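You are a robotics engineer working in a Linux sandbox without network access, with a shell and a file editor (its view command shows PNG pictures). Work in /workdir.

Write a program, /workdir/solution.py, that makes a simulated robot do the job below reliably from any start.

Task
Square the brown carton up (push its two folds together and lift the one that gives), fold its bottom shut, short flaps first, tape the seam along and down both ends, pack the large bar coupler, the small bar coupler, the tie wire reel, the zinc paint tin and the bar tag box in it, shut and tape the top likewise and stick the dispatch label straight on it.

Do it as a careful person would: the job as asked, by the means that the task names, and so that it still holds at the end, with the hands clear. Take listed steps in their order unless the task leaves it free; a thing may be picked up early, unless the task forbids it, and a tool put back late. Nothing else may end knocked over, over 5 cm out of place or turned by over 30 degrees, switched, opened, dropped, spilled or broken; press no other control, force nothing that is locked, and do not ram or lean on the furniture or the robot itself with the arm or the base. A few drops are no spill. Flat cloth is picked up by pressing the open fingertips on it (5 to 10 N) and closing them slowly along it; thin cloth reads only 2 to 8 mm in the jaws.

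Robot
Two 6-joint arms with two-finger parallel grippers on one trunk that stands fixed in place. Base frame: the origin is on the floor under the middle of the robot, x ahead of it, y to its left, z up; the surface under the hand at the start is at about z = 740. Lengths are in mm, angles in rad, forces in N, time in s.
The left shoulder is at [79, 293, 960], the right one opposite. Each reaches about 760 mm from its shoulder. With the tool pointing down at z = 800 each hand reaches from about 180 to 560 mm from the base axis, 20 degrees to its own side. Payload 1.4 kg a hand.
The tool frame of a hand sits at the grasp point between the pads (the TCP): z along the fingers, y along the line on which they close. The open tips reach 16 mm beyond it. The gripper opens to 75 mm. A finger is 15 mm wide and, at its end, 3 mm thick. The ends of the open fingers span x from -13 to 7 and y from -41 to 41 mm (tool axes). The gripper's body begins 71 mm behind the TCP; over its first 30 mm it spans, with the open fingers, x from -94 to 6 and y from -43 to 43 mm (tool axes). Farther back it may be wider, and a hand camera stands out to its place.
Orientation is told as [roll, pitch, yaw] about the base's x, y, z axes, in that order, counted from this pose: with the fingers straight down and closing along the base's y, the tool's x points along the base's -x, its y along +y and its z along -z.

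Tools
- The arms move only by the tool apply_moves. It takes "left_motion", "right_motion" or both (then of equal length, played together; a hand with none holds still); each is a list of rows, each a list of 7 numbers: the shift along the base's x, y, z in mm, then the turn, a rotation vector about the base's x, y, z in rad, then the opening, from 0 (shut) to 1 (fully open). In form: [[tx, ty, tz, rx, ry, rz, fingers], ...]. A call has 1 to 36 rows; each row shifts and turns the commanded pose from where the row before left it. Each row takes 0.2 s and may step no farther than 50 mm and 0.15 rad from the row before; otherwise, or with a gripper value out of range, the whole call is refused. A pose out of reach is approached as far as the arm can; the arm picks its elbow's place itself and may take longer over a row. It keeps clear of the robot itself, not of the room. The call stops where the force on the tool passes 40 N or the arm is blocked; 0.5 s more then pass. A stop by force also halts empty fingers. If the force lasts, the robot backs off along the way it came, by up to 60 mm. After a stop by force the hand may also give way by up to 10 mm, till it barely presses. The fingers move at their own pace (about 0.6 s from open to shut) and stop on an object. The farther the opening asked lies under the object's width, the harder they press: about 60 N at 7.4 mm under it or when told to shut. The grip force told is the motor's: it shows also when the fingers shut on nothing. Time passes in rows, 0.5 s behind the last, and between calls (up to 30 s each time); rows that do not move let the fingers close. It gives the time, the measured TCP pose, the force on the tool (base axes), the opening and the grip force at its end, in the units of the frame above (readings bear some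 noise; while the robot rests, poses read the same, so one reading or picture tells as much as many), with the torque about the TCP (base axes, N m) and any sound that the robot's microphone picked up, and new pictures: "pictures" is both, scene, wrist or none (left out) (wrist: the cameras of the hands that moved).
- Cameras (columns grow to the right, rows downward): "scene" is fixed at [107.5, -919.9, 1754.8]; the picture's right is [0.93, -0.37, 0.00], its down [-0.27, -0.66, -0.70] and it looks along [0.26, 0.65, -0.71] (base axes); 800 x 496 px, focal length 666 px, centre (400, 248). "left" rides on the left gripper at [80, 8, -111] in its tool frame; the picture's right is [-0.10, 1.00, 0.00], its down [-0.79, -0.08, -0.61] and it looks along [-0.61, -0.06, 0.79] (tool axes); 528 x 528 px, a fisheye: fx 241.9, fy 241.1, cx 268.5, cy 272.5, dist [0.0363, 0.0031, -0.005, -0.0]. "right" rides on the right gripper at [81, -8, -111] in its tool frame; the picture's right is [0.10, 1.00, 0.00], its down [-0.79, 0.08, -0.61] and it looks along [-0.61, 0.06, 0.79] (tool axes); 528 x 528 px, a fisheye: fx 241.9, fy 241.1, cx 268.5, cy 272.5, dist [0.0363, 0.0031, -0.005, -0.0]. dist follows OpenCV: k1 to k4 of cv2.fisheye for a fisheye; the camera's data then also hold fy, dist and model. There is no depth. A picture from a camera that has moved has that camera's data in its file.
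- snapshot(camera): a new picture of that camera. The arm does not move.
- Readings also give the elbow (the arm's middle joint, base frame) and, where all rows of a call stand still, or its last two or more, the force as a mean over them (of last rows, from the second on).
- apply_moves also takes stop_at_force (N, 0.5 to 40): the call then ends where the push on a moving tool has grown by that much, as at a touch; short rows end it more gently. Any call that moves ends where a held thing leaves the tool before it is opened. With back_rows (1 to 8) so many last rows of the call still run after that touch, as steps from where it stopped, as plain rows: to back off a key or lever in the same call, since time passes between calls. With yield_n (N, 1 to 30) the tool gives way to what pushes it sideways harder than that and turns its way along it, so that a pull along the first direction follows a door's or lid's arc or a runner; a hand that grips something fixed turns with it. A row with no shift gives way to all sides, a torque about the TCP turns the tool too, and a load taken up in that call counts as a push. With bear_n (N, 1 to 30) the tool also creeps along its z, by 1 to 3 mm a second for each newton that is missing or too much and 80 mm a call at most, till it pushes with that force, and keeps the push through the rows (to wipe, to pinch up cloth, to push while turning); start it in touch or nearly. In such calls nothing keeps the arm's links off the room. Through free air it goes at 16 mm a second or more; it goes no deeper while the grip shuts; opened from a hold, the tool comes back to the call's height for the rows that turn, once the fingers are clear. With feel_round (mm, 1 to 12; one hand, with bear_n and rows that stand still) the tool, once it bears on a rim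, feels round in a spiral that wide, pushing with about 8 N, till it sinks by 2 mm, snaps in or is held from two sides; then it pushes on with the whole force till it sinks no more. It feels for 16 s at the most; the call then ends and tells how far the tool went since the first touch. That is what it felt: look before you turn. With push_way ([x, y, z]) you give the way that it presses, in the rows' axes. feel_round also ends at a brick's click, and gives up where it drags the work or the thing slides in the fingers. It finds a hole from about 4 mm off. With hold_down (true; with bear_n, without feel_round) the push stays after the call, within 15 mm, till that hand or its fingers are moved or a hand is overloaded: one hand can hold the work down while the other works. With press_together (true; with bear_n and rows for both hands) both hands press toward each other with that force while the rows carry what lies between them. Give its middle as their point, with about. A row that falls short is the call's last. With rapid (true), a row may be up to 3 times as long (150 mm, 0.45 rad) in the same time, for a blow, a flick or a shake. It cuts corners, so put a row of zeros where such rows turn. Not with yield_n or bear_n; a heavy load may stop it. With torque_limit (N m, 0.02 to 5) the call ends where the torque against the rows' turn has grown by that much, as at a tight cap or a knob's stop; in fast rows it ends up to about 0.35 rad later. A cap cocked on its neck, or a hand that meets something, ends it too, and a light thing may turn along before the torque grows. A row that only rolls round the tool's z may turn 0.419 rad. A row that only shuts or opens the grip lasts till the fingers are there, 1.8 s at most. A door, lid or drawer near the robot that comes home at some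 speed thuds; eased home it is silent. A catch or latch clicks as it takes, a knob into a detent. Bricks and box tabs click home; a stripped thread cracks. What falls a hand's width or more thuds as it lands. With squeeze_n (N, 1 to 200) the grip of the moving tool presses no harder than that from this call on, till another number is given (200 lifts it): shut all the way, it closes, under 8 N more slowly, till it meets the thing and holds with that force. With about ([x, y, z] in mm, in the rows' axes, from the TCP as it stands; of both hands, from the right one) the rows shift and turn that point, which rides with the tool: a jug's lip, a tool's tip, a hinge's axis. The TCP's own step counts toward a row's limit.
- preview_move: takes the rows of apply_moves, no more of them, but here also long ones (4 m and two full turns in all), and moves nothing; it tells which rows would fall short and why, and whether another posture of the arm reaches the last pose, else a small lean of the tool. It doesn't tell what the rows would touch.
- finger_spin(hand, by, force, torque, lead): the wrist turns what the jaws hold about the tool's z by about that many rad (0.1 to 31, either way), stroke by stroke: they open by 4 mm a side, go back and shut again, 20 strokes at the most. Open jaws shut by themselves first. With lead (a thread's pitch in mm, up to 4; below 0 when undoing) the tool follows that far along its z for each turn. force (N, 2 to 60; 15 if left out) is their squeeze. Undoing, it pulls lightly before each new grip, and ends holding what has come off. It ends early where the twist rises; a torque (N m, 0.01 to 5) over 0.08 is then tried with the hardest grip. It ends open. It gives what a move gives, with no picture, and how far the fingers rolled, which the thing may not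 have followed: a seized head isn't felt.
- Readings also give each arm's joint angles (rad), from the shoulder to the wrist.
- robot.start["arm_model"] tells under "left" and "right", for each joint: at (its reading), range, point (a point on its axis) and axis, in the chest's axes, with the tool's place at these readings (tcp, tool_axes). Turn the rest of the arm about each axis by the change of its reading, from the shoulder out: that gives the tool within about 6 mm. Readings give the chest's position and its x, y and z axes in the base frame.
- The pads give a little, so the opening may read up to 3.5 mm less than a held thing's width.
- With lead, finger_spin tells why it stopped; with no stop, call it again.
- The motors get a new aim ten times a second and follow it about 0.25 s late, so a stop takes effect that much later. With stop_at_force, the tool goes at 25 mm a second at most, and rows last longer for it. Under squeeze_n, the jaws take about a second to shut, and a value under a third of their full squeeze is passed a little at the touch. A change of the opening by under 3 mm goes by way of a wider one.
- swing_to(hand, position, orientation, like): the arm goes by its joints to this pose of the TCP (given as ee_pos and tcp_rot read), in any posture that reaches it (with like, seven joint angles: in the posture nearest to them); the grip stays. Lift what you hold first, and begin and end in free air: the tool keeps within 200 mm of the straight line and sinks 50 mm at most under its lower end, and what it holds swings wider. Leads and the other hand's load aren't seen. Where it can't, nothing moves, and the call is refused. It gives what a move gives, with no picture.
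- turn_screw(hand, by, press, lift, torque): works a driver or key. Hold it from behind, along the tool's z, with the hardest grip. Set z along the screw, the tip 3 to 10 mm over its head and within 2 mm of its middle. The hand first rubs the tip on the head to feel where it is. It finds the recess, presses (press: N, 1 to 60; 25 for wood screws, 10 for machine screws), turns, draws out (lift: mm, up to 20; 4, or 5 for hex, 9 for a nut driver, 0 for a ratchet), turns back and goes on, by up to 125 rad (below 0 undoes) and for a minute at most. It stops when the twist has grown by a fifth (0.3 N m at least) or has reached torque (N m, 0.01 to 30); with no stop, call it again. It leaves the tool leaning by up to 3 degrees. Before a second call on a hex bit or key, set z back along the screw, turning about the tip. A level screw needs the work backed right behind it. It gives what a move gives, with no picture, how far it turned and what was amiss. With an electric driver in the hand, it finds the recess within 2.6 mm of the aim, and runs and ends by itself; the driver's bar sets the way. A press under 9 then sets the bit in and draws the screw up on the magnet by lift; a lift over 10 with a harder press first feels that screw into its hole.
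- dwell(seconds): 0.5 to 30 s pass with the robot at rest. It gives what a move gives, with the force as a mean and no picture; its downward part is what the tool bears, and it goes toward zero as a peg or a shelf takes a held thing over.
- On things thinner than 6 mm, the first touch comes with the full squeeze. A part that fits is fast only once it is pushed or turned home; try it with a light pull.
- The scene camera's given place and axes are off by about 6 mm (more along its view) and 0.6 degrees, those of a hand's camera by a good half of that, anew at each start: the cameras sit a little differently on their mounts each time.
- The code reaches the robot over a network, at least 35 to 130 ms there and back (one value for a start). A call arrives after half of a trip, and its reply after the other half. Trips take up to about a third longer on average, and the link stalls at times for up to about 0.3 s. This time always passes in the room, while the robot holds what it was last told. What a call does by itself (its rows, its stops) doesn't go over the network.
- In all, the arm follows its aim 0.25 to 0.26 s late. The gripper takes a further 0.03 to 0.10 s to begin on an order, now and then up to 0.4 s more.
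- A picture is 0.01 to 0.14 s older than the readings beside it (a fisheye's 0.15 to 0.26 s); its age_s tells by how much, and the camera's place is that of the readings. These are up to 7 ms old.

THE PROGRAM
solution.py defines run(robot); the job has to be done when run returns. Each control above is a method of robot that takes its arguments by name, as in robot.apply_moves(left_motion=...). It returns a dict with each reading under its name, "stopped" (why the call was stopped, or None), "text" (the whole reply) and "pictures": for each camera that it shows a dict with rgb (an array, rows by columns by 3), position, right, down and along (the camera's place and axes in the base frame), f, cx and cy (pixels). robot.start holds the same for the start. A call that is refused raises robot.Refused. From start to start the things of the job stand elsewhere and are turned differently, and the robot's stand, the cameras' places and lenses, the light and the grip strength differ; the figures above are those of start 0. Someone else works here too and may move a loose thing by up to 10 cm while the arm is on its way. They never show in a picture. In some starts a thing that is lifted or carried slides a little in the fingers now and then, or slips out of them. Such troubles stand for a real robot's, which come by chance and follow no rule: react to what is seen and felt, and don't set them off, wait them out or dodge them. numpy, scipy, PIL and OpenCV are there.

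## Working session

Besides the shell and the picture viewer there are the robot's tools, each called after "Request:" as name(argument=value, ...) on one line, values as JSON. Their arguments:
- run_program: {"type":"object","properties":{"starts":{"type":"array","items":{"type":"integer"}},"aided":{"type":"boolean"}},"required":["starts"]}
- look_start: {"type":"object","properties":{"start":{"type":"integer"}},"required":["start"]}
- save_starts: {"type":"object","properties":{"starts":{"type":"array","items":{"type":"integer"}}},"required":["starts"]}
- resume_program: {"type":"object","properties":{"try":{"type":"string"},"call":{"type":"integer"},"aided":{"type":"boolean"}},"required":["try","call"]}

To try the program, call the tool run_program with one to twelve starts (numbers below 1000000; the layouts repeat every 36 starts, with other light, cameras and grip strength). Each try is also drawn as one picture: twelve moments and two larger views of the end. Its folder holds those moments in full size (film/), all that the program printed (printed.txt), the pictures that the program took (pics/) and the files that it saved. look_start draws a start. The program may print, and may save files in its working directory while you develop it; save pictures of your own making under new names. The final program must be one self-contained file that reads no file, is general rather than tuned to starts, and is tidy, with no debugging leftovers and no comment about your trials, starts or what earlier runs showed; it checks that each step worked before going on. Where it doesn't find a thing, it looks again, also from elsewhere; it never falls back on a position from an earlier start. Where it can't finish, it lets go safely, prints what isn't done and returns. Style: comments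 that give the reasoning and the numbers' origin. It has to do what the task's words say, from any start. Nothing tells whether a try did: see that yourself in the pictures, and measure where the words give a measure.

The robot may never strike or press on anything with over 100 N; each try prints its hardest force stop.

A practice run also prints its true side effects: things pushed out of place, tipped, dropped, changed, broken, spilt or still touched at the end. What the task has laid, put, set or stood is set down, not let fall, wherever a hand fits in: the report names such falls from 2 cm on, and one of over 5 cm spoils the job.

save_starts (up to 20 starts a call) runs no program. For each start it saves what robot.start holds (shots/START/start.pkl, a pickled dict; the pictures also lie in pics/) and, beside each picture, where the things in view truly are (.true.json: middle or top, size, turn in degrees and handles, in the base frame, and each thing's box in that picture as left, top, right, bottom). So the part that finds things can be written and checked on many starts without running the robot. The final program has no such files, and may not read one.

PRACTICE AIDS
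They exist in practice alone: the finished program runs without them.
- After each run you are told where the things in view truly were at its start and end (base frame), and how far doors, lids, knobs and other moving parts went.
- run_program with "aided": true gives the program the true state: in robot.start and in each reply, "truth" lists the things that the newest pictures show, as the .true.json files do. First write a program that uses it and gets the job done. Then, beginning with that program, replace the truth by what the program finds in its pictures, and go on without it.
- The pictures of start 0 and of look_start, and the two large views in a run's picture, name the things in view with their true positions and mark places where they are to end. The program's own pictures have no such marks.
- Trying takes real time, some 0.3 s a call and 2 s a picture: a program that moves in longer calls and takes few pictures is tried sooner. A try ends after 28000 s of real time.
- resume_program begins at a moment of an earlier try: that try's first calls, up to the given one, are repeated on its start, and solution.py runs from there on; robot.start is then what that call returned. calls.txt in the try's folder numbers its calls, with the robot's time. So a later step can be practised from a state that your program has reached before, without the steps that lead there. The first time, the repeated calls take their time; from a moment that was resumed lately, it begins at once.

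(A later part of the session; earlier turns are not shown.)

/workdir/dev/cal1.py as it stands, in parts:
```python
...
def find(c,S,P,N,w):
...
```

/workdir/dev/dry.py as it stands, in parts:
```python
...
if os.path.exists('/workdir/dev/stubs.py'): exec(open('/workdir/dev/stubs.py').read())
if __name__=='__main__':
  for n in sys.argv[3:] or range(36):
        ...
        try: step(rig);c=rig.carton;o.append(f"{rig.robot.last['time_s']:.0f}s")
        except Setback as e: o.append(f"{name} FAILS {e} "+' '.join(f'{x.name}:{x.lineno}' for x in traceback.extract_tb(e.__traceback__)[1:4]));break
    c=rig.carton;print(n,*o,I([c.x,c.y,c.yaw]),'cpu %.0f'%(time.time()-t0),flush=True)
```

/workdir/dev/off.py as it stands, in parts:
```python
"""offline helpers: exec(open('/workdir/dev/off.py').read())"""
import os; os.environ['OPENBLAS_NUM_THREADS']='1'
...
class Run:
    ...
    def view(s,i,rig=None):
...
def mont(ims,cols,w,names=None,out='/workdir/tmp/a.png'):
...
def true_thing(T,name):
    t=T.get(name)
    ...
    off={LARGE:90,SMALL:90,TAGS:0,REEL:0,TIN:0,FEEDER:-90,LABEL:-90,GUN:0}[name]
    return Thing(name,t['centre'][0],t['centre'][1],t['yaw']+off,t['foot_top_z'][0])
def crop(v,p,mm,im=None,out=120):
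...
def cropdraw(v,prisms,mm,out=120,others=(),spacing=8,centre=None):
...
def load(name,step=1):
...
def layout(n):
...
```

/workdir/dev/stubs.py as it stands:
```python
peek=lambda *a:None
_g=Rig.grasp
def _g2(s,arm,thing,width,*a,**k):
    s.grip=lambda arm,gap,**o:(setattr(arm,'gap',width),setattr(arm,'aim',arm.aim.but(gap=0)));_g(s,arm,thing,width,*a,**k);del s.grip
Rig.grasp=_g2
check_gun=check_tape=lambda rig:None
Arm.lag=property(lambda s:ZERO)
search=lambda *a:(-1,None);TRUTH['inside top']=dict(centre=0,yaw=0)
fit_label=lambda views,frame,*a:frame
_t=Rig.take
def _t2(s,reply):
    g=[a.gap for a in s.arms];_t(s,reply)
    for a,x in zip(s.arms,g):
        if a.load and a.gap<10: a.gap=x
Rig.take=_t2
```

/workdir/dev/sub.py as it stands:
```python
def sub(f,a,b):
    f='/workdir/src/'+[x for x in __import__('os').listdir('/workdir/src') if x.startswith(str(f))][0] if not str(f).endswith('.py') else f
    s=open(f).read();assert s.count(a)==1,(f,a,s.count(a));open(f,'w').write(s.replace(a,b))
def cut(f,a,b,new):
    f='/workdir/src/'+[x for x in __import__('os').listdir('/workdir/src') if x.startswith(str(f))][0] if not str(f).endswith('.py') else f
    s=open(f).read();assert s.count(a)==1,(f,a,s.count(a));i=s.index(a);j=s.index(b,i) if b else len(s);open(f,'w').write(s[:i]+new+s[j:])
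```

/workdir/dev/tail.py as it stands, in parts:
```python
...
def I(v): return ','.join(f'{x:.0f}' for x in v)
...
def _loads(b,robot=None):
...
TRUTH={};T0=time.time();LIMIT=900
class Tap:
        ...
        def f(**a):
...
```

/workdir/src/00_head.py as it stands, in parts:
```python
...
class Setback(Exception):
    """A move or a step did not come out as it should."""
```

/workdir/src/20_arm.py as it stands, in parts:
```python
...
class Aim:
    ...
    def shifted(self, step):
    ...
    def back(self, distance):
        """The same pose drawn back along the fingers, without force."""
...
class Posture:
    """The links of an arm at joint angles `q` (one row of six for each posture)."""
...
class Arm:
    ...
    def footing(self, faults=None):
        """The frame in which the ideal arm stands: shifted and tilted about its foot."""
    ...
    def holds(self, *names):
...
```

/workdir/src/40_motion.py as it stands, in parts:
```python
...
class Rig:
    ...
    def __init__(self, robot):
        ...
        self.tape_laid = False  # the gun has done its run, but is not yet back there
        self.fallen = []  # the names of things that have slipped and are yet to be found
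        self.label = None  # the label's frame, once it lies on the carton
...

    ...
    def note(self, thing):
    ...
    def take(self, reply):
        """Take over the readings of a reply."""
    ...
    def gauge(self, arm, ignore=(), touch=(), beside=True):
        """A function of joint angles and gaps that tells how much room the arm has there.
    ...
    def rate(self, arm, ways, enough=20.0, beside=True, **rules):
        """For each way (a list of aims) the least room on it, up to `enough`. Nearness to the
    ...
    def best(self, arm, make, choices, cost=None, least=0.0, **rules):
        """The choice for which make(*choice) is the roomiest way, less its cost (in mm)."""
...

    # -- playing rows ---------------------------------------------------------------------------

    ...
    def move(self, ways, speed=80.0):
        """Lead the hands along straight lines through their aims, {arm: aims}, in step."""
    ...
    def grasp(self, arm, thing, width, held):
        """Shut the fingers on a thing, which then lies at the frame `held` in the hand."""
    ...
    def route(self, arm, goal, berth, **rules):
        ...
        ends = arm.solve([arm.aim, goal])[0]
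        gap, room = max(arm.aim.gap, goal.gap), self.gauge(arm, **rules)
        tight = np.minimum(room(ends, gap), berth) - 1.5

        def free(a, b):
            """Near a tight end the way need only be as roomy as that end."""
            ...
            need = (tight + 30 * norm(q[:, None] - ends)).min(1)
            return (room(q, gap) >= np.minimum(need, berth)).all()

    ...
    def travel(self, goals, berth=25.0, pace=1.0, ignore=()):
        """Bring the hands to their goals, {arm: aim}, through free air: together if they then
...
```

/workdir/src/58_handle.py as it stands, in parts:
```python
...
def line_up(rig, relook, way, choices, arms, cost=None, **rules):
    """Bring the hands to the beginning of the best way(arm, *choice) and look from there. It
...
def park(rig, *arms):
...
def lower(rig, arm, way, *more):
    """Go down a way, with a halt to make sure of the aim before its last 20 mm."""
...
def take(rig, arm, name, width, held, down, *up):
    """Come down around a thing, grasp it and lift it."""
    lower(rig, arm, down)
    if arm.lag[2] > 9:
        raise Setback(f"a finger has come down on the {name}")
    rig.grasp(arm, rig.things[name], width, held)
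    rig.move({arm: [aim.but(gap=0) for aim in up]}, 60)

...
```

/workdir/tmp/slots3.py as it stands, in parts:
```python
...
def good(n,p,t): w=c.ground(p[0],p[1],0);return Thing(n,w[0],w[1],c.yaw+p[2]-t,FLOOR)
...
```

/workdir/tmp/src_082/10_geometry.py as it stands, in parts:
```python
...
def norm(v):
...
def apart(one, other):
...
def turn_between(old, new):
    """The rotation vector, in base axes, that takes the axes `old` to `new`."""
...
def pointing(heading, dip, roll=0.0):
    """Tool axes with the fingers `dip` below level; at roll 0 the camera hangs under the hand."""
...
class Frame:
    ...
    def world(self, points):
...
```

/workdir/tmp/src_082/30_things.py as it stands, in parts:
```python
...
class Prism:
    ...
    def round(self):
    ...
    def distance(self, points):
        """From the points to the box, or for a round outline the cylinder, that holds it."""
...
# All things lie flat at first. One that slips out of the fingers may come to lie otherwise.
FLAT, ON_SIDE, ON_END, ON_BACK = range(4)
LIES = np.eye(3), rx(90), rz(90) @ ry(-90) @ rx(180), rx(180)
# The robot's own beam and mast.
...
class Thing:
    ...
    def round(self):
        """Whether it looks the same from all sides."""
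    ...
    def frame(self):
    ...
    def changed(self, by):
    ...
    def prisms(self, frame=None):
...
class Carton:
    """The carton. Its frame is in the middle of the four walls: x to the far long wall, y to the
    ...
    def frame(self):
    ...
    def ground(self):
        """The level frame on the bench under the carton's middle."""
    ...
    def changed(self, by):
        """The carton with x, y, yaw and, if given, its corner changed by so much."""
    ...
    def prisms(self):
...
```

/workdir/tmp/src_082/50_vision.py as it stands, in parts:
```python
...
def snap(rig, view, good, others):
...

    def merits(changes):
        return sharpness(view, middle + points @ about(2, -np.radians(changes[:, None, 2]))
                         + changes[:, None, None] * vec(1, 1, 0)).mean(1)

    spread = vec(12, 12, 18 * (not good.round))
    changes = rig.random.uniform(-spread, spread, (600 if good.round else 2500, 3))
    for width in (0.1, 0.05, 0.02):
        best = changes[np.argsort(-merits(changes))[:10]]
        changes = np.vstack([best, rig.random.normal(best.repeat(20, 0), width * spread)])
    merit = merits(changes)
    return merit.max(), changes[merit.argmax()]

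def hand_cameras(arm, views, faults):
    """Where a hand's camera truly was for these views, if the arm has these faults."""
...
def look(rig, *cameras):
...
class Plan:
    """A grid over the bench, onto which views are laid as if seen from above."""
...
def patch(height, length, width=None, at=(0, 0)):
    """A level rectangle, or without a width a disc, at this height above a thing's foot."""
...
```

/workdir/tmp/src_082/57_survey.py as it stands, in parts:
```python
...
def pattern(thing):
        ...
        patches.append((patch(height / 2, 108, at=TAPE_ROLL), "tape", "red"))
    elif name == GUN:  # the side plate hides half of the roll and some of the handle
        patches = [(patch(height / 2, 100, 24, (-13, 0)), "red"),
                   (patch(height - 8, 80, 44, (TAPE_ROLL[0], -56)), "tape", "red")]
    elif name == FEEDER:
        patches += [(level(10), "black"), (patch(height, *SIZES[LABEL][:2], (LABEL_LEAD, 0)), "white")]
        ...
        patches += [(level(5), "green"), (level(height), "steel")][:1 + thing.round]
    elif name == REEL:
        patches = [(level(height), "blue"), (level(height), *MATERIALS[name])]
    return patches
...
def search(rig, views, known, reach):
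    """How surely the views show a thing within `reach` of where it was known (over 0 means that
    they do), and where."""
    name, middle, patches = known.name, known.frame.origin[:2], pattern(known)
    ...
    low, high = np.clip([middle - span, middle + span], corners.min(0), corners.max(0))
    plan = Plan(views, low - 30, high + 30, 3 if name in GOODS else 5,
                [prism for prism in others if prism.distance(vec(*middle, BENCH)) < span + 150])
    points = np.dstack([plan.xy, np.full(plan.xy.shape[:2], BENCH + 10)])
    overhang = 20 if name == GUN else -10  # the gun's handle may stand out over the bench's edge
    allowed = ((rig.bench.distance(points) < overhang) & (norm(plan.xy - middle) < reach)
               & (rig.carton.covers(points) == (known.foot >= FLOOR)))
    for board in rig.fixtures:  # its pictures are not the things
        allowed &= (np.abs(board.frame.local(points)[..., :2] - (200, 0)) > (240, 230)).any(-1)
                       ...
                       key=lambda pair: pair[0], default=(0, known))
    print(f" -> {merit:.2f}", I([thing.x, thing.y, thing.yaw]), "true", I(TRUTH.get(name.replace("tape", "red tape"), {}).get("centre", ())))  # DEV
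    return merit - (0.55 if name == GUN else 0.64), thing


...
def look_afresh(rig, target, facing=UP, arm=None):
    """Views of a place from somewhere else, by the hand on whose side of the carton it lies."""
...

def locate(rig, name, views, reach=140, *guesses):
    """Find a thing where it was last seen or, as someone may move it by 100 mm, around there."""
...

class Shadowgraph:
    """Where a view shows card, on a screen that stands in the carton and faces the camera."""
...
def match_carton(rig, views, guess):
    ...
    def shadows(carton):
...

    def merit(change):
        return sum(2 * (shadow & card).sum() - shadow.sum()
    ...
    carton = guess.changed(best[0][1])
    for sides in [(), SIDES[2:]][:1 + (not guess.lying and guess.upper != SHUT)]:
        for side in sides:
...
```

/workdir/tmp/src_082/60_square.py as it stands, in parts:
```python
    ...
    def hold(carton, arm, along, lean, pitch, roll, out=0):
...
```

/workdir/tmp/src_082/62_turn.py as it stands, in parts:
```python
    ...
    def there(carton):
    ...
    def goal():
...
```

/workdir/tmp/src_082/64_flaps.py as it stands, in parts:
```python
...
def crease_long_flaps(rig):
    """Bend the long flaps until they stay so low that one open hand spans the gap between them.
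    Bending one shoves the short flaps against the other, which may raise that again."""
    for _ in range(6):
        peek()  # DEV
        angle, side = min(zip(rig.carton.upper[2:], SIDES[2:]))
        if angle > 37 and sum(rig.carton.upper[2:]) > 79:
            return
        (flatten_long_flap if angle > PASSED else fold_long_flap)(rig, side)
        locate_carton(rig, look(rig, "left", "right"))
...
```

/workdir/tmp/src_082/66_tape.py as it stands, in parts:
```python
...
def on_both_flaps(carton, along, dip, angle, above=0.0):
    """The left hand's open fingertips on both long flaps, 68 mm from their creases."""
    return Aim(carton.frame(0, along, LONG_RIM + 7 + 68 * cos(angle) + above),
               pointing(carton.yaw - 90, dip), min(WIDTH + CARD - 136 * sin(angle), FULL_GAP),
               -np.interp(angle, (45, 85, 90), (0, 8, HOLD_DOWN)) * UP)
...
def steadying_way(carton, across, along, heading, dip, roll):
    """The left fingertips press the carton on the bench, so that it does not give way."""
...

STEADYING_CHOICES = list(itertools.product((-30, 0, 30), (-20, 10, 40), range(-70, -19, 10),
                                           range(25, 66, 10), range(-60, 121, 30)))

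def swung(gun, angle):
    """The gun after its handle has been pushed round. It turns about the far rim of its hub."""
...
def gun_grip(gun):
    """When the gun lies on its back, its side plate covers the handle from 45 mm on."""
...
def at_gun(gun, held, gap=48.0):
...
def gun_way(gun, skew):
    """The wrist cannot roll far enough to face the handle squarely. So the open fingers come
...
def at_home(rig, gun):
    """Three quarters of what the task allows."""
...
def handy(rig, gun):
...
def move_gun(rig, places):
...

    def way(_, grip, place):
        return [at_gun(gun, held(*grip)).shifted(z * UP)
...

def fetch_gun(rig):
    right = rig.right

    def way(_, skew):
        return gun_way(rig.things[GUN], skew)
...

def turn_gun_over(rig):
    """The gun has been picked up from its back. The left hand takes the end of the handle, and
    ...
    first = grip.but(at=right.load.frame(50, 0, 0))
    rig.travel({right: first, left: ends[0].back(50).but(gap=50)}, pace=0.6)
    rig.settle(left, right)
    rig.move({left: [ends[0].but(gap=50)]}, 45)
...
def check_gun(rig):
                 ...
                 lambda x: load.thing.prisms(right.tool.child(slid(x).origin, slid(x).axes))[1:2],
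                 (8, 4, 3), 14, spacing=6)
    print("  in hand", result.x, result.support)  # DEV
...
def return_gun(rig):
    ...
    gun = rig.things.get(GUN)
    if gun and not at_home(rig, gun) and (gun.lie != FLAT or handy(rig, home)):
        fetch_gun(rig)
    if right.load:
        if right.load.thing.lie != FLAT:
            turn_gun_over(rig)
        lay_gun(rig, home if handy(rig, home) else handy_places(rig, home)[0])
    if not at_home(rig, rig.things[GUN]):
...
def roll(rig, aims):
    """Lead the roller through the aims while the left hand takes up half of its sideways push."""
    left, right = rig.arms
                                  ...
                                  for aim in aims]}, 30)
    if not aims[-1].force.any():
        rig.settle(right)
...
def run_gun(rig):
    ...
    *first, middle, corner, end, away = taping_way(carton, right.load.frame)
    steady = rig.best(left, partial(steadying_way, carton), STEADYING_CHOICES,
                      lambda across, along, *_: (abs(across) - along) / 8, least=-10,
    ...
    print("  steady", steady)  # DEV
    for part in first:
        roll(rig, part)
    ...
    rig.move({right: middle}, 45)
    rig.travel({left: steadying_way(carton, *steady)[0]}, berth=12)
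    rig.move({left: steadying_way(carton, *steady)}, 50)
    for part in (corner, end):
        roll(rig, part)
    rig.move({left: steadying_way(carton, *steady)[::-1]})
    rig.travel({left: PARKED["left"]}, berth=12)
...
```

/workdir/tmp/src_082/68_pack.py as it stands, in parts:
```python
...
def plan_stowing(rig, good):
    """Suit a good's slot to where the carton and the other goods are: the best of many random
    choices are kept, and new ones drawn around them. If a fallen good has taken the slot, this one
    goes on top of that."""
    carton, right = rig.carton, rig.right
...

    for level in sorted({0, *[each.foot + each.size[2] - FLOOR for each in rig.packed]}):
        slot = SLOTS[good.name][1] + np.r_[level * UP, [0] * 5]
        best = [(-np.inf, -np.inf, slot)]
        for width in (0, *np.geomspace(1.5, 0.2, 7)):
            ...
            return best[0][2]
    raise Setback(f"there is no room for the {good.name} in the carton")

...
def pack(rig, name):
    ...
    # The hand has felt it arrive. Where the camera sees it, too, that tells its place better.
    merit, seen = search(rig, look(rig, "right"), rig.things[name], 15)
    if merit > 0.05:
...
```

```bash
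cd /workdir; cat > tmp/e.py <<'EOF'
exec(open('/workdir/dev/sub.py').read())
sub(40,'''    # -- playing rows ---''','''    def hunt(self, merits, choices, spread, widths, count=60, keep=5):
        """Keep the best of the choices (rows of numbers) and draw new ones around them, by each of
        the widths times `spread` in turn. It returns the best merit and its choice."""
        choices = np.array(choices, float)
        scores = merits(choices)
        for width in widths:
            top = np.argsort(-scores)[:keep]
            new = self.random.normal(choices[np.resize(top, count)], width * spread)
            choices, scores = np.vstack([choices[top], new]), np.r_[scores[top], merits(new)]
        return scores.max(), choices[scores.argmax()]

    # -- playing rows ---''')
cut(50,'    changes = rig.random.uniform(-spread','def hand_cameras','''    changes = rig.random.uniform(-spread, spread, (600 if good.round else 2500, 3))
    return rig.hunt(merits, changes, spread, (0.1, 0.05, 0.02), 200, 10)


''')
cut(57,'    def merit(change):','    for sides in [(), SIDES','''    def merits(changes):
        return vec(*[sum(2 * (shadow & card).sum() - shadow.sum()
                         for shadow, card in shadows(guess.changed(change)))
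                     for change in changes]) - 8 * norm(changes / spread) ** 2

    stiff = guess.taped or guess.corner < 8
    spread = vec(45, 45, 15, 1e-3 if stiff else 12 if guess.lying else 5)
    carton = guess.changed(rig.hunt(merits, [0 * spread], spread, np.geomspace(1, 0.08, 10), 32, 4)[1])
''')
cut(68,'''        best = [(-np.inf, -np.inf, slot)]''','''    raise Setback(f"there is no room for the {good.name} in''','''        _, choice = rig.hunt(partial(merits, slot), [slot], vec(3, 3, 0, 7, 3, 3, 4, 4),
                             np.geomspace(1.5, 0.2, 7))
        print("  stow", good.name, I(rooms([choice])), I(choice))  # DEV
        if rooms([choice])[0] > -4:
            return choice
''')
sub(68,'''    for level in sorted({0''','''    def merits(slot, choices):
        room = rooms(choices)
        return (np.minimum(room, 8) + 0.3 * room
                - np.abs(choices - slot) @ vec(0.4, 0.4, 0, 0.02, 0.1, 0.1, 0, 0))

    for level in sorted({0''')
sub(68,'''    """Suit a good's slot to where the carton and the other goods are: the best of many random
    choices are kept, and new ones drawn around them. If a fallen good has taken the slot, this one
    goes on top of that."""''','''    """Suit a good's slot to where the carton and the other goods are. If a fallen good has taken
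    the slot, this one goes on top of that."""''')
cut(66,'STEADYING_CHOICES =','def swung','''def plan_steadying(rig, beside):
    """The arms cross here, and have but a few millimetres to spare."""
    carton = rig.carton

    def merits(choices):
        ways = [steadying_way(carton, *choice) for choice in choices]
        room = rig.rate(rig.left, [[*way, resisting(way[-1], beside[-1])] for way in ways],
                        touch=("carton",), beside=beside)
        across, along = np.abs(choices[:, 0]), choices[:, 1]
        return room - np.maximum.reduce([(across - along) / 12, across - 45, along - 45])

    choices = list(itertools.product((-30, 0, 30), (-20, 10, 40), range(-70, -19, 10),
                                     range(25, 66, 10), range(-60, 121, 30)))
    merit, choice = rig.hunt(merits, choices, vec(10, 10, 5, 4, 12), np.geomspace(1.5, 0.3, 6), 100, 10)
    print("  steady", I([merit]), I(choice))  # DEV
    return steadying_way(carton, *choice)


def resisting(hold, roller):
    """The left hand takes up half of the roller's sideways push."""
    return hold.but(force=-HOLD_DOWN * UP - roller.force * (0.5, 0.5, 0))


''')
cut(66,'''    """Lead the roller through''','''    if not aims[-1].force''','''    """Lead the roller through the aims while the left hand holds the carton."""
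    left, right = rig.arms
    rig.move({right: aims, left: [resisting(left.aim, aim) for aim in aims]}, 30)
''')
cut(66,'    steady = rig.best(','    for part in first','''    steady = plan_steadying(rig, [*corner[::2], end[-1], *end[1:3]])
''')
sub(66,'steadying_way(carton, *steady)[0]','steady[0]')
sub(66,'steadying_way(carton, *steady)}','steady}')
sub(66,'steadying_way(carton, *steady)[::-1]','steady[::-1]')
EOF
python3 tmp/e.py;  for a in  "082_start11 12" "082_start2 12" "082_start14 12" "082_start2 4" "082_start0 4"; do python3 tmp/t3.py $a | grep -E "rows|steady|Err" | sed -n '1p;5,6p'; done
```

```text
  steady 12 -14,25,-45,53,-61
   rows 31,31,31,31,31,31,32,32,32,33,32,32,31,30,29,29,29,29,29,29,31 balls 3 13
   rows 31,31,31,30,30,29,29,28,27,27,26,26,27,28,29,30,30,31,31,31,31,29,27,24 balls 3 13
  steady 15 0,30,-50,58,-64
   rows 34,34,34,34,34,34,34,35,32,29,32,31,31,30,30,29,29,29,30,29,29 balls 3 13
   rows 31,34,34,34,34,34,34,33,33,32,32,31,32,33,33,33,33,34,34,34,32,30,28,26 balls 3 13
  steady 14 -9,29,-50,58,-65
   rows 33,33,33,34,34,35,35,34,32,35,34,33,32,31,30,30,30,31,31,32 balls 3 13
   rows 33,34,34,33,32,32,31,31,30,30,29,29,30,30,31,32,33,34,34,34,33,31,28,26 balls 3 13
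  steady 21 -8,24,-52,60,-64
   rows 35,36,35,35,34,34,34,34,34,35,35,35,35,36,38,39,38,39,39,39 balls 8 17
   rows 39,41,42,42,42,42,42,41,41,41,40,39,39,39,39,39,39,39,39,39,40,41,42,44 balls 5 17
  steady 20 -10,22,-45,57,-59
   rows 34,35,35,35,34,34,34,34,35,35,35,35,34,34,35,36,37,38,38,38,38 balls 8 17
   rows 39,39,38,38,38,38,38,37,37,37,36,36,36,36,37,37,37,38,37,37,37,37,37,37 balls 8 17
```

```bash
cd /workdir; cat > tmp/e.py <<'EOF'
exec(open('/workdir/dev/sub.py').read())
sub(64,'''    Bending one shoves the short flaps against the other, which may raise that again."""
    for _ in range(6):
''','''    Bending one shoves the short flaps against the other, which may raise that again. The
    fingertips get a flap flatter than the pinch does, but would shove an empty carton away."""
    for enough in (79, 79, 76, 74, 72, 72):
''')
sub(64,'if angle > 37 and sum(rig.carton.upper[2:]) > 79:','if angle > 32 and sum(rig.carton.upper[2:]) > enough:')
sub(64,'if angle > PASSED else','if angle > PASSED and rig.packed else')
sub(66,'''68 mm from their creases."""
    return Aim(carton.frame(0, along,''','''68 mm from their creases."""
    across = FLAP / 2 * (sin(max(carton.upper[2], angle - 8)) - sin(max(carton.upper[3], angle - 8)))
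    return Aim(carton.frame(across, along,''')
sub(30,'''FLAT, ON_SIDE, ON_END, ON_BACK = range(4)
LIES = np.eye(3), rx(90), rz(90) @ ry(-90) @ rx(180), rx(180)''','''# The last two are the gun standing on the end of its handle and on the rim of its roll or roller.
FLAT, ON_SIDE, ON_END, ON_BACK, ON_ROLL, ON_ROLLER = range(6)
LIES = np.eye(3), rx(90), rz(90) @ ry(-90) @ rx(180), rx(180), ry(-21) @ rx(-90), ry(-6.7) @ rx(90)
OTHER_LIES = {LARGE: [ON_END], SMALL: [ON_END], REEL: [ON_SIDE], TIN: [ON_SIDE],
              TAGS: [ON_SIDE, ON_END], GUN: [ON_BACK, ON_ROLL, ON_ROLLER]}''')
sub(57,'''    elif name == GUN:  # the side plate hides half of the roll and some of the handle
        patches = [(patch(height / 2, 100, 24, (-13, 0)), "red"),
                   (patch(height - 8, 80, 44, (TAPE_ROLL[0], -56)), "tape", "red")]
''','''    elif thing.lie == ON_BACK:  # the side plate hides half of the roll and some of the handle
        patches = [(patch(height / 2, 100, 24, (-13, 0)), "red"),
                   (patch(height - 8, 80, 44, (TAPE_ROLL[0], -56)), "tape", "red")]
    elif name == GUN:
        hub = LIES[thing.lie] @ TAPE_ROLL
        patches.append((patch(height / 2 + hub[2] + 20, 98, 49, hub), "tape", "red"))
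''')
sub(57,'''    elif name == REEL:
''','''    elif name == REEL and thing.round:
''')
EOF
python3 tmp/e.py
cat > tmp/t4.py <<'EOF'
exec(open('/workdir/dev/off.py').read())
for name in sys.argv[1:]:
    r=Run(name);print(name);last=None
    for i,m in enumerate(r.meta):
        g=_loads(m['rig'])
        if g.fallen:
            t=m['truth'].get(g.fallen[-1].replace('tape','red tape'))
            if last!=i-1: print('\n ',g.fallen,end=' ')
            print(i,m['camera'][0],end=' ');last=i
            if not _loads(r.meta[i+1]['rig']).fallen: print(I(t['centre']),t['yaw'],t['tilt'],t['foot_top_z'],end='')
    print()
EOF
python3 tmp/t4.py 080_start0 080_start1 080_start3 080_start4 082_start{1,4,5,10,13} | grep -v '^$'
```

```text
080_start0Traceback (most recent call last):
  File "/workdir/tmp/t4.py", line 6, in <module>
    if g.fallen:
       ^^^^^^^^
AttributeError: 'Rig' object has no attribute 'fallen'
```

```bash
cd /workdir; python3 tmp/t4.py 081_start0 082_start{1,4,5,10,13} 2>&1| grep -v '^$'; grep -n -E "search large|grasp large|SETBACK" runs/082_start4/out.txt | cut -c1-130 | tail -32
```

```text
081_start0
  ['tape gun'] 0 l 1 r 2 s 3 s 4 l 5 r 6 r 7 s 8 r 9 s 10 r 11 s 12 r 13 s 14 r 15 s 16 r 17 s 18 l 19 r 20 s Traceback (most recent call last):
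  File "/workdir/tmp/t4.py", line 10, in <module>
    if not _loads(r.meta[i+1]['rig']).fallen: print(I(t['centre']),t['yaw'],t['tilt'],t['foot_top_z'],end='')
                  ~~~~~~^^^^^
IndexError: list index out of range
8:  search large bar coupler 0 740 0.57 298,88 -> 0.81 300,89,-87 true 297,89,756
14:SETBACK 43 the fingers have missed the tie wire reel ['square_up:1866', 'make_room:2665', 'shift:2641', 'fetch:2600', 'take:171
85:  search large bar coupler 0 740 0.41 298,76 -> 0.67 298,87,-88 true 297,89,756
86:  grasp large bar coupler 36.6 of 37
89:SETBACK 241 stopped in row 4 (left hand): the held thing left the tool; the commanded pose is now the measured one ['pack:2770'
94:  search large bar coupler 0 740 0.64 364,98 -> 0.84 364,98,-121 true 365,99,756
95:  search large bar coupler 2 740 0.61 541,178 -> 0.84 531,180,-35 true 365,99,756
96:  search large bar coupler 0 740 0.02 495,164 -> 0.00 531,180,-35 true 365,99,756
97:  search large bar coupler 2 740 0.59 541,181 -> 0.85 531,177,-107 true 365,99,756
102:  search large bar coupler 2 740 0.58 543,258 -> 0.19 531,181,-98 true 365,99,756
103:  search large bar coupler 2 740 0.63 540,258 -> 0.92 538,260,-8 true 365,99,756
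105:SETBACK 280 the left hand has no room (-138 mm at best) ['pack:2770', 'take_up:2754', 'pass_on:2738', 'shift:2641', 'fetch:259
114:  search large bar coupler 2 740 0.63 539,180 -> 0.65 532,189,-36 true 365,99,756
116:SETBACK 304 the left hand has no room (-8 mm at best) ['pack:2770', 'take_up:2754', 'pass_on:2738', 'shift:2641', 'fetch:2596'
125:  search large bar coupler 2 740 0.65 581,256 -> 0.51 571,258,10 true 365,99,756
126:  search large bar coupler 2 740 0.66 584,259 -> 0.88 578,257,-139 true 365,99,756
128:SETBACK 330 the left hand has no room (-7 mm at best) ['pack:2770', 'take_up:2754', 'pass_on:2738', 'shift:2641', 'fetch:2596'
```

```bash
cd /workdir; cat > tmp/e.py <<'EOF'
exec(open('/workdir/dev/sub.py').read())
sub(57,'''    """How surely the views show a thing within `reach` of where it was known (over 0 means that
    they do), and where."""''','''    """Look for a thing within `reach` of where it was known. It returns by how much its edges are
    plainer than they need be, how likely it is all in all, and the thing as it is seen."""''')
sub(57,'''    plan = Plan(views, low - 30, high + 30, 3 if name in GOODS else 5,
                [prism for prism in others if prism.distance(vec(*middle, BENCH)) < span + 150])
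    points = np.dstack([plan.xy, np.full(plan.xy.shape[:2], BENCH + 10)])
''','''    others = [prism for prism in others if prism.distance(vec(*middle, BENCH)) < span + 150]
    plan = Plan(views, low - 30, high + 30, 3 if name in GOODS else 5, others)
    points = np.dstack([plan.xy, np.full(plan.xy.shape[:2], known.foot + 10)])
''')
sub(57,'''    for board in rig.fixtures:  # its''','''    for prism in others:
        allowed &= prism.distance(points) > 3
    for board in rig.fixtures:  # its''')
sub(57,'''    return merit - (0.55 if name == GUN else 0.64), thing
''','''    return merit - (0.55 if name == GUN else 0.64), merit + score - apart(known, thing) / 1000, thing
''')
cut(57,'def locate(rig, name','class Shadowgraph','''def any_way_up(*things):
    return [replace(thing, lie=lie) for thing in things for lie in (FLAT, *OTHER_LIES[thing.name])]


def locate(rig, name, views, reach=140, *guesses):
    """Find a thing where it was last seen or, as someone may move it by 100 mm, around there."""
    for turn, more in enumerate((0, 0, 100, 100, 300, 600, 600)):
        tries = guesses or (any_way_up(rig.things[name]) if more else [rig.things[name]])
        merit, _, thing = max((search(rig, views, guess, reach + more) for guess in tries),
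                              key=lambda find: (find[0] > 0, find[1]))
        if merit > 0:
            return rig.note(thing)
        thing = (thing, tries[0])[turn % 2]
        views = look_afresh(rig, thing.frame.world(thing.centre))
    raise Setback(f"the {name} is not to be seen")


def find_fallen(rig, name):
    """A thing that has slipped may lie any way up, and if it is a good, in the carton, too."""
    known, feet, views = rig.things[name], [BENCH], look(rig, "scene", "left", "right")
    if name in GOODS and rig.carton.lower == SHUT and apart(known, rig.carton) < 220:
        feet.append(FLOOR)
        views += look_afresh(rig, rig.carton.ground(0, 0, 20), UP, rig.right)[:1]
    for reach in (300, 40):  # roughly at first, then from close by
        views += look_afresh(rig, known.frame.world(known.centre))[:1]
        known = locate(rig, name, views, reach, *any_way_up(*[replace(known, foot=foot) for foot in feet]))


''')
sub(30,'GUN: [ON_BACK, ON_ROLL, ON_ROLLER]}','GUN: [ON_BACK, ON_ROLL, ON_ROLLER], FEEDER: []}')
sub(68,'merit, seen = search','merit, _, seen = search')
sub(58,'''    lower(rig, arm, down)
    if arm.lag[2] > 9:
        raise Setback(f"a finger has come down on the {name}")
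    rig.grasp(arm, rig.things[name], width, held)
''','''    rig.fallen.append(name)  # if this goes wrong, it does not lie as it seemed to
    lower(rig, arm, down)
    if arm.lag[2] > 9:
        raise Setback(f"a finger has come down on the {name}")
    rig.grasp(arm, rig.things[name], width, held)
    rig.fallen.pop()
''')
sub(40,'# the names of things that have slipped and are yet to be found','# the names of things that may have tumbled and are yet to be found')
sub(40,'''        gap, room = max(arm.aim.gap, goal.gap), self.gauge(arm, **rules)
        tight = np.minimum(room(ends, gap), berth) - 1.5

''','''        gap, gauge = max(arm.aim.gap, goal.gap), self.gauge(arm, **rules)

        def room(q):
            """What is carried stays over the bench, so that it cannot fall on the floor."""
            if not arm.holds(GUN, *GOODS):
                return gauge(q, gap)
            posture = Posture(arm.side, q)
            centres = arm.footing().world(posture.tcp + posture.axes @ arm.load.centre)
            return np.minimum(gauge(q, gap), berth - 30 - self.bench.distance(centres))

        tight = np.minimum(room(ends), berth) - 1.5

''')
sub(40,'return (room(q, gap) >= np','return (room(q) >= np')
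cut(66,'''    def way(_, grip, place):''','''def turn_gun_over''','''    def way(frame, *places):
        return [at_gun(place, frame).shifted(z * UP) for place in places for z in (60, 35, 0)]

    if not right.load:
        grips = itertools.product((0, 180), range(-50, 51, 10))
        grip, _ = line_up(rig, partial(locate_gun, rig),
                          lambda _, grip, place: way(held(*grip), rig.things[GUN], place),
                          list(itertools.product(grips, places)), [right],
                          lambda grip, place: (abs(grip[1]) + places.index(place)) / 8, **AT_GUN)[right]
        print("  move gun", grip)  # DEV
        aims = way(held(*grip), rig.things[GUN])
        take(rig, right, GUN, SIZES[GUN][1], held(*grip), aims[1:], aims[1])
    place, = rig.best(right, partial(way, right.load.frame), zip(places),
                      lambda place: places.index(place) / 8, least=-10, **AT_GUN)
    aims = way(right.load.frame, place)
    rig.travel({right: aims[1].but(gap=0)}, pace=0.5)
    put(rig, right, place, aims[1:], aims[:1])


def topple_gun(rig):
    """The gun has landed upright, and so the hand could not lay it down. The shut fingertips push
    it over by the top of its roll, toward its side plate; it goes after some 40 mm."""
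    def way(_, *pose):
        gun = rig.things[GUN]
        aims = [Aim(gun.frame.world(LIES[gun.lie] @ (TAPE_ROLL + z * UP)) + 35 * UP, pointing(*pose))
                for z in (42, -35)]
        return [aims[0].shifted(60 * UP), *aims, aims[1].shifted(60 * UP)]

    poses = itertools.product(range(-120, 91, 30), (50, 65, 80), range(-180, 180, 30))
    pose = line_up(rig, partial(locate, rig, GUN), lambda *choice: way(*choice)[:2] + way(*choice)[3:],
                   list(poses), [rig.right], lambda heading, dip, roll: -dip / 8)[rig.right]
    rig.fallen.append(GUN)
    rig.move({rig.right: way(rig.right, *pose)}, 40)
    find_fallen(rig, rig.fallen.pop())


def fetch_gun(rig):
    """Get the gun into the grip for taping, however it lies or is held."""
    right = rig.right

    def way(_, skew):
        return gun_way(rig.things[GUN], skew)

    if right.load and norm(turn_between(right.load.frame.axes, GUN_IN_HAND.axes)) > 0.17:
        move_gun(rig, handy_places(rig, right.load.thing))
    if not right.load:
        for _ in range(2):
            if rig.things[GUN].lie in (ON_ROLL, ON_ROLLER):
                topple_gun(rig)
        if not handy(rig, rig.things[GUN]):
            move_gun(rig, handy_places(rig, rig.things[GUN]))
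        skew, = line_up(rig, partial(locate_gun, rig), way, SKEWS, [right], lambda skew: 2 * abs(skew),
                        least=4, **AT_GUN)[right]
        print("  gun", skew)  # DEV
        aims = way(right, skew)
        take(rig, right, GUN, SIZES[GUN][1], gun_grip(rig.things[GUN]), aims[1:-1], aims[-1])
    if right.load.thing.lie == ON_BACK:
        turn_gun_over(rig)


''')
sub(66,'''    rig.travel({right: first, left: ends[0].back(50).but(gap=50)}, pace=0.6)
''','''    park(rig, left)
    rig.travel({right: first}, pace=0.6)
    rig.travel({left: ends[0].back(50).but(gap=50)})
''')
sub(66,'''    if gun and not at_home(rig, gun) and (gun.lie != FLAT or handy(rig, home)):
        fetch_gun(rig)
    if right.load:
        if right.load.thing.lie != FLAT:
            turn_gun_over(rig)
''','''    if right.load or (not at_home(rig, gun) and (gun.lie != FLAT or handy(rig, home))):
        fetch_gun(rig)
''')
sub(66,'''        fetch_gun(rig)
    if right.load.thing.lie != FLAT:
        turn_gun_over(rig)
    rig.travel({right: taping''','''    fetch_gun(rig)
    rig.travel({right: taping''')
sub(66,'(8, 4, 3), 14, spacing=6)','(12, 4, 3), 22, spacing=6)')
EOF
python3 tmp/e.py; sed -i 's/search=lambda \*a:(-1,None)/search=lambda *a:(-1,0,None)/' dev/stubs.py; sed -i 's/if not _loads(r.meta\[i+1\]/if i+1==len(r.meta) or not _loads(r.meta[i+1]/' tmp/t4.py;  python3 tmp/t4.py 082_start{1,4,5,10,13} 2>&1| grep -v '^$'; cat tmp/t2.py
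```

```text
082_start1
  ['tape gun'] 83 l 84 r 85 s 86 s 87 l 88 r 89 r 90 s 91 r 92 s 405,-578,769 17.0 0 [740.0, 798.0]
082_start4
  ['large bar coupler'] 96 l 97 r 98 s 99 s 100 l 101 r 102 l 103 s 104 l 105 s 365,99,756 151.0 0 [740.0, 772.0]
082_start5
  ['tape gun'] 62 l 63 r 64 s 65 s 66 l 67 r 68 r 69 s 70 r 71 s 72 r 73 s 362,-570,767 105.0 176 [727.0, 808.0]
082_start10
  ['small bar coupler'] 29 l 30 r 31 s 32 s 33 l 34 r 35 l 36 s 37 l 38 s 443,73,753 55.0 0 [740.0, 766.0]
  ['tape gun'] 73 l 74 r 75 s 76 s 77 l 78 r 79 r 80 s 81 r 82 s 83 r 84 s 497,-579,769 52.0 0 [740.0, 798.0]
082_start13
  ['tie wire reel'] 102 l 103 r 104 s 105 s 106 l 107 r 108 l 109 s 110 l 111 s 377,216,768 -164.0 90 [736.0, 800.0]
__name__='x';exec(open('/workdir/dev/dry.py').read())
rig=layout(0);rig.note(Carton(440,-137,6,False,90,SHUT));rig.gun_home=rig.things[GUN];rig.note(replace(rig.things[GUN],lie=ON_BACK,x=330,y=-480,yaw=-30));park(rig,*rig.arms)
return_gun(rig);print(rig.things[GUN],rig.robot.last['time_s'])
```

```bash
cd /workdir; cat > tmp/t5.py <<'EOF'
exec(open('/workdir/dev/off.py').read())
def go(run,idx,name,reach=300):
    r=Run(run);rig=r.rig(idx[-1]);views=[r.view(i,rig) for i in idx];TRUTH.update(r.meta[idx[-1]]['truth'])
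    t=TRUTH[name.replace('tape','red tape')];print(run,name,'tilt',t['tilt'],'yaw',t['yaw'])
    res=[search(rig,views,g,reach) for g in any_way_up(rig.things[name])]
    m,l,th=max(res,key=lambda f:(f[0]>0,f[1]));print('   BEST',th.lie,'%.2f'%m,[round(x[1],2) for x in res])
    return r,rig,views,th
if __name__=='__main__':
    go('082_start1',[86,87,88,89],GUN);go('082_start4',[99,100,101,102],LARGE);go('082_start5',[65,66,67,68],GUN);go('082_start10',[32,33,34,35],SMALL);go('082_start10',[76,77,78,79],GUN);go('082_start13',[105,106,107,108],REEL)
    r=Run('082_start10');print([(i,m['camera'][0],m['call']) for i,m in enumerate(r.meta) if 205<m['call']<232])
EOF
python3 tmp/t5.py | sed -E 's/search [a-z ]+//'; python3 tmp/t2.py | tail -3
```

```text
082_start1 tape gun tilt 0 yaw 17.0
  0 740 0.62 323,-623 -> 0.85 321,-622,18 true 405,-578,769
  3 740 0.32 323,-623 -> 0.57 322,-622,-163 true 405,-578,769
  4 740 0.39 328,-618 -> 0.25 329,-615,27 true 405,-578,769
  5 740 0.37 453,-568 -> 0.09 460,-565,-171 true 405,-578,769
   BEST 0 0.30 [np.float64(1.34), np.float64(0.76), np.float64(0.52), np.float64(0.44)]
082_start4 large bar coupler tilt 0 yaw 151.0
  0 740 0.64 364,98 -> 0.84 364,98,-121 true 365,99,756
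  2 740 0.48 352,88 -> 0.61 362,89,-24 true 365,99,756
   BEST 0 0.20 [np.float32(1.47), np.float32(1.09)]
082_start5 tape gun tilt 176 yaw 105.0
  0 740 0.22 342,-654 -> 0.32 341,-656,73 true 362,-570,767
  3 740 0.34 352,-652 -> 0.54 356,-657,104 true 362,-570,767
  4 740 0.23 352,-385 -> 0.06 352,-383,-79 true 362,-570,767
  5 740 0.21 362,-385 -> 0.00 495,-404,9 true 362,-570,767
   BEST 3 -0.01 [np.float64(0.24), np.float64(0.59), np.float64(0.14), 0.21]
082_start10 small bar coupler tilt 0 yaw 55.0
  0 740 0.76 448,72 -> 0.95 448,72,-36 true 443,73,753
  2 740 0.60 439,78 -> 0.76 440,81,-32 true 443,73,753
   BEST 0 0.31 [np.float32(1.71), np.float32(1.35)]
082_start10 tape gun tilt 0 yaw 52.0
  0 740 0.35 555,-675 -> 0.29 553,-669,94 true 497,-579,769
  3 740 0.22 430,-659 -> 0.04 430,-659,88 true 497,-579,769
  4 740 0.27 425,-452 -> 0.14 427,-455,-41 true 497,-579,769
  5 740 0.27 405,-492 -> 0.17 407,-495,-18 true 497,-579,769
   BEST 0 -0.26 [np.float64(0.41), np.float64(0.04), np.float64(0.34), np.float64(0.34)]
082_start13 tie wire reel tilt 90 yaw -164.0
  0 740 0.44 385,195 -> 0.66 380,210,0 true 377,216,768
  1 740 0.70 382,202 -> 0.94 377,214,17 true 377,216,768
   BEST 1 0.30 [np.float32(0.97), np.float32(1.5)]
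[(100, 'r', 209), (101, 's', 210), (102, 'r', 212), (103, 's', 213), (104, 'r', 215), (105, 's', 216), (106, 'r', 218), (107, 's', 219), (108, 'r', 221), (109, 's', 222), (110, 'r', 224), (111, 's', 225), (112, 'r', 227), (113, 's', 228), (114, 'r', 230), (115, 's', 231)]
  grasp tape gun 20.0 of 20
  gun back 0,0
Thing(name='tape gun', x=np.float64(416.69733871643206), y=np.float64(-553.2183255884127), yaw=np.float64(9.550495257453747), foot=740.0, lie=0) 66.6
```

```bash
cd /workdir; cat > tmp/t6.py <<'EOF'
__name__='x';exec(open('/workdir/tmp/t5.py').read())
ims=[]
for idx in([100,101],[102,103],[104,105]):
    r,rig,views,th=go('082_start10',idx,GUN,140)
    ims+=[cropdraw(v,th.prisms(),190,260,centre=th.frame.world(th.centre)) for v in views[:1+(idx[0]==104)]]
r,rig,views,th=go('082_start5',[68,70,71,72],GUN,140)
ims+=[cropdraw(v,th.prisms(),190,260,centre=th.frame.world(th.centre)) for v in views]
mont(ims,4,260)
EOF
python3 tmp/t6.py | sed -E 's/search [a-z ]+//; s/np.float..//g'
```

```text
082_start10 tape gun tilt 90 yaw 91.0
  0 740 0.32 375,-521 -> 0.05 376,-520,-15 true 493,-549,789
  3 740 0.39 490,-629 -> 0.14 492,-628,100 true 493,-549,789
  4 740 0.39 490,-632 -> 0.11 497,-634,84 true 493,-549,789
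  5 740 0.36 490,-632 -> 0.35 495,-630,89 true 493,-549,789
   BEST 5 -0.20 [(0.33), (0.39), (0.36), (0.57)]
082_start10 tape gun tilt 90 yaw 91.0
  0 740 0.30 490,-631 -> 0.13 492,-639,63 true 493,-549,789
  3 740 0.31 500,-614 -> 0.15 497,-614,105 true 493,-549,789
  4 740 0.51 485,-637 -> 0.57 498,-641,90 true 493,-549,789
  5 740 0.50 490,-632 -> 0.41 498,-636,91 true 493,-549,789
   BEST 4 0.02 [(0.29), (0.32), (0.93), (0.76)]
082_start10 tape gun tilt 90 yaw 91.0
  0 740 0.39 490,-631 -> 0.17 489,-637,69 true 493,-549,789
  3 740 0.46 485,-494 -> 0.15 480,-500,84 true 493,-549,789
  4 740 0.46 490,-632 -> 0.57 500,-637,91 true 493,-549,789
  5 740 0.39 490,-632 -> 0.13 491,-632,79 true 493,-549,789
   BEST 4 0.02 [(0.42), (0.49), (0.88), (0.38)]
082_start5 tape gun tilt 176 yaw 105.0
  0 740 0.29 362,-670 -> 0.14 362,-675,105 true 362,-570,767
  3 740 0.60 357,-654 -> 0.68 358,-656,104 true 362,-570,767
  4 740 0.29 367,-647 -> 0.07 367,-647,85 true 362,-570,767
  5 740 0.25 367,-657 -> 0.08 368,-659,85 true 362,-570,767
   BEST 3 0.13 [(0.41), (1.28), (0.35), (0.31)]
```

View /workdir/tmp/a.png

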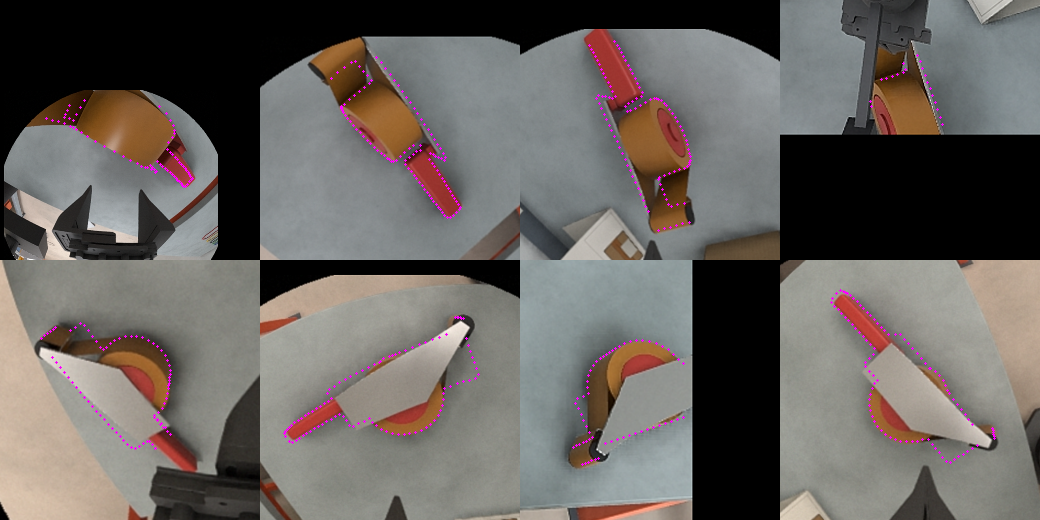

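```bash
cd /workdir; python3 - <<'EOF'
exec(open('/workdir/dev/sub.py').read())
sub(57,'(0.55 if name == GUN','(0.5 if name == GUN')
EOF
cat > tmp/t7.py <<'EOF'
__name__='x';exec(open('/workdir/dev/dry.py').read())
def find_fallen(rig,name): rig.note(replace(rig.things[GUN],lie=FLAT))
for lie,x,y,yaw in((ON_ROLL,498,-640,90),(ON_ROLL,400,-450,-60),(ON_ROLLER,380,-500,0),(ON_BACK,356,-657,104),(ON_BACK,500,-400,-150),(FLAT,520,-450,170)):
    rig=layout(0);rig.note(Carton(440,-137,6,False,90,SHUT));rig.gun_home=rig.things[GUN];rig.note(replace(rig.things[GUN],lie=lie,x=x,y=y,yaw=yaw));park(rig,*rig.arms)
    try: return_gun(rig);print('OK',rig.robot.last['time_s'])
    except Setback as e: print('FAIL',e,[f'{x.name}:{x.lineno}' for x in traceback.extract_tb(e.__traceback__)[1:]])
EOF
(python3 tmp/t7.py | grep -v grasp | tr '\n' ' ') & python3 dev/dry.py 1 14 9 5 | grep -E "^[0-9]|Err"; wait
```

```text
  move gun (0, 30)   gun 0   gun back 0,0 OK 42.4   gun -28   gun back 0,0 OK 40.8   gun 32   gun back 0,0 OK 30.0   gun 0   gun back 0,0 OK 64.2   gun 0   gun back 0,0 OK 61.6   gun 0   gun back 0,0 OK 23.8 9 33s 48s 86s 227s 260s 307s 354s 401s 452s 498s 534s 671s 706s 752s 460,-145,6 cpu 52
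5 45s 60s 95s 206s 237s 267s 313s pack the tie wire reel FAILS the right hand has no room (-6 mm at best) pack:238 take_up:223 fetch:66 460,-137,6 cpu 23
```

```bash
cd /workdir; python3 dev/b.py -t 4000
```

```text
(no output)
```

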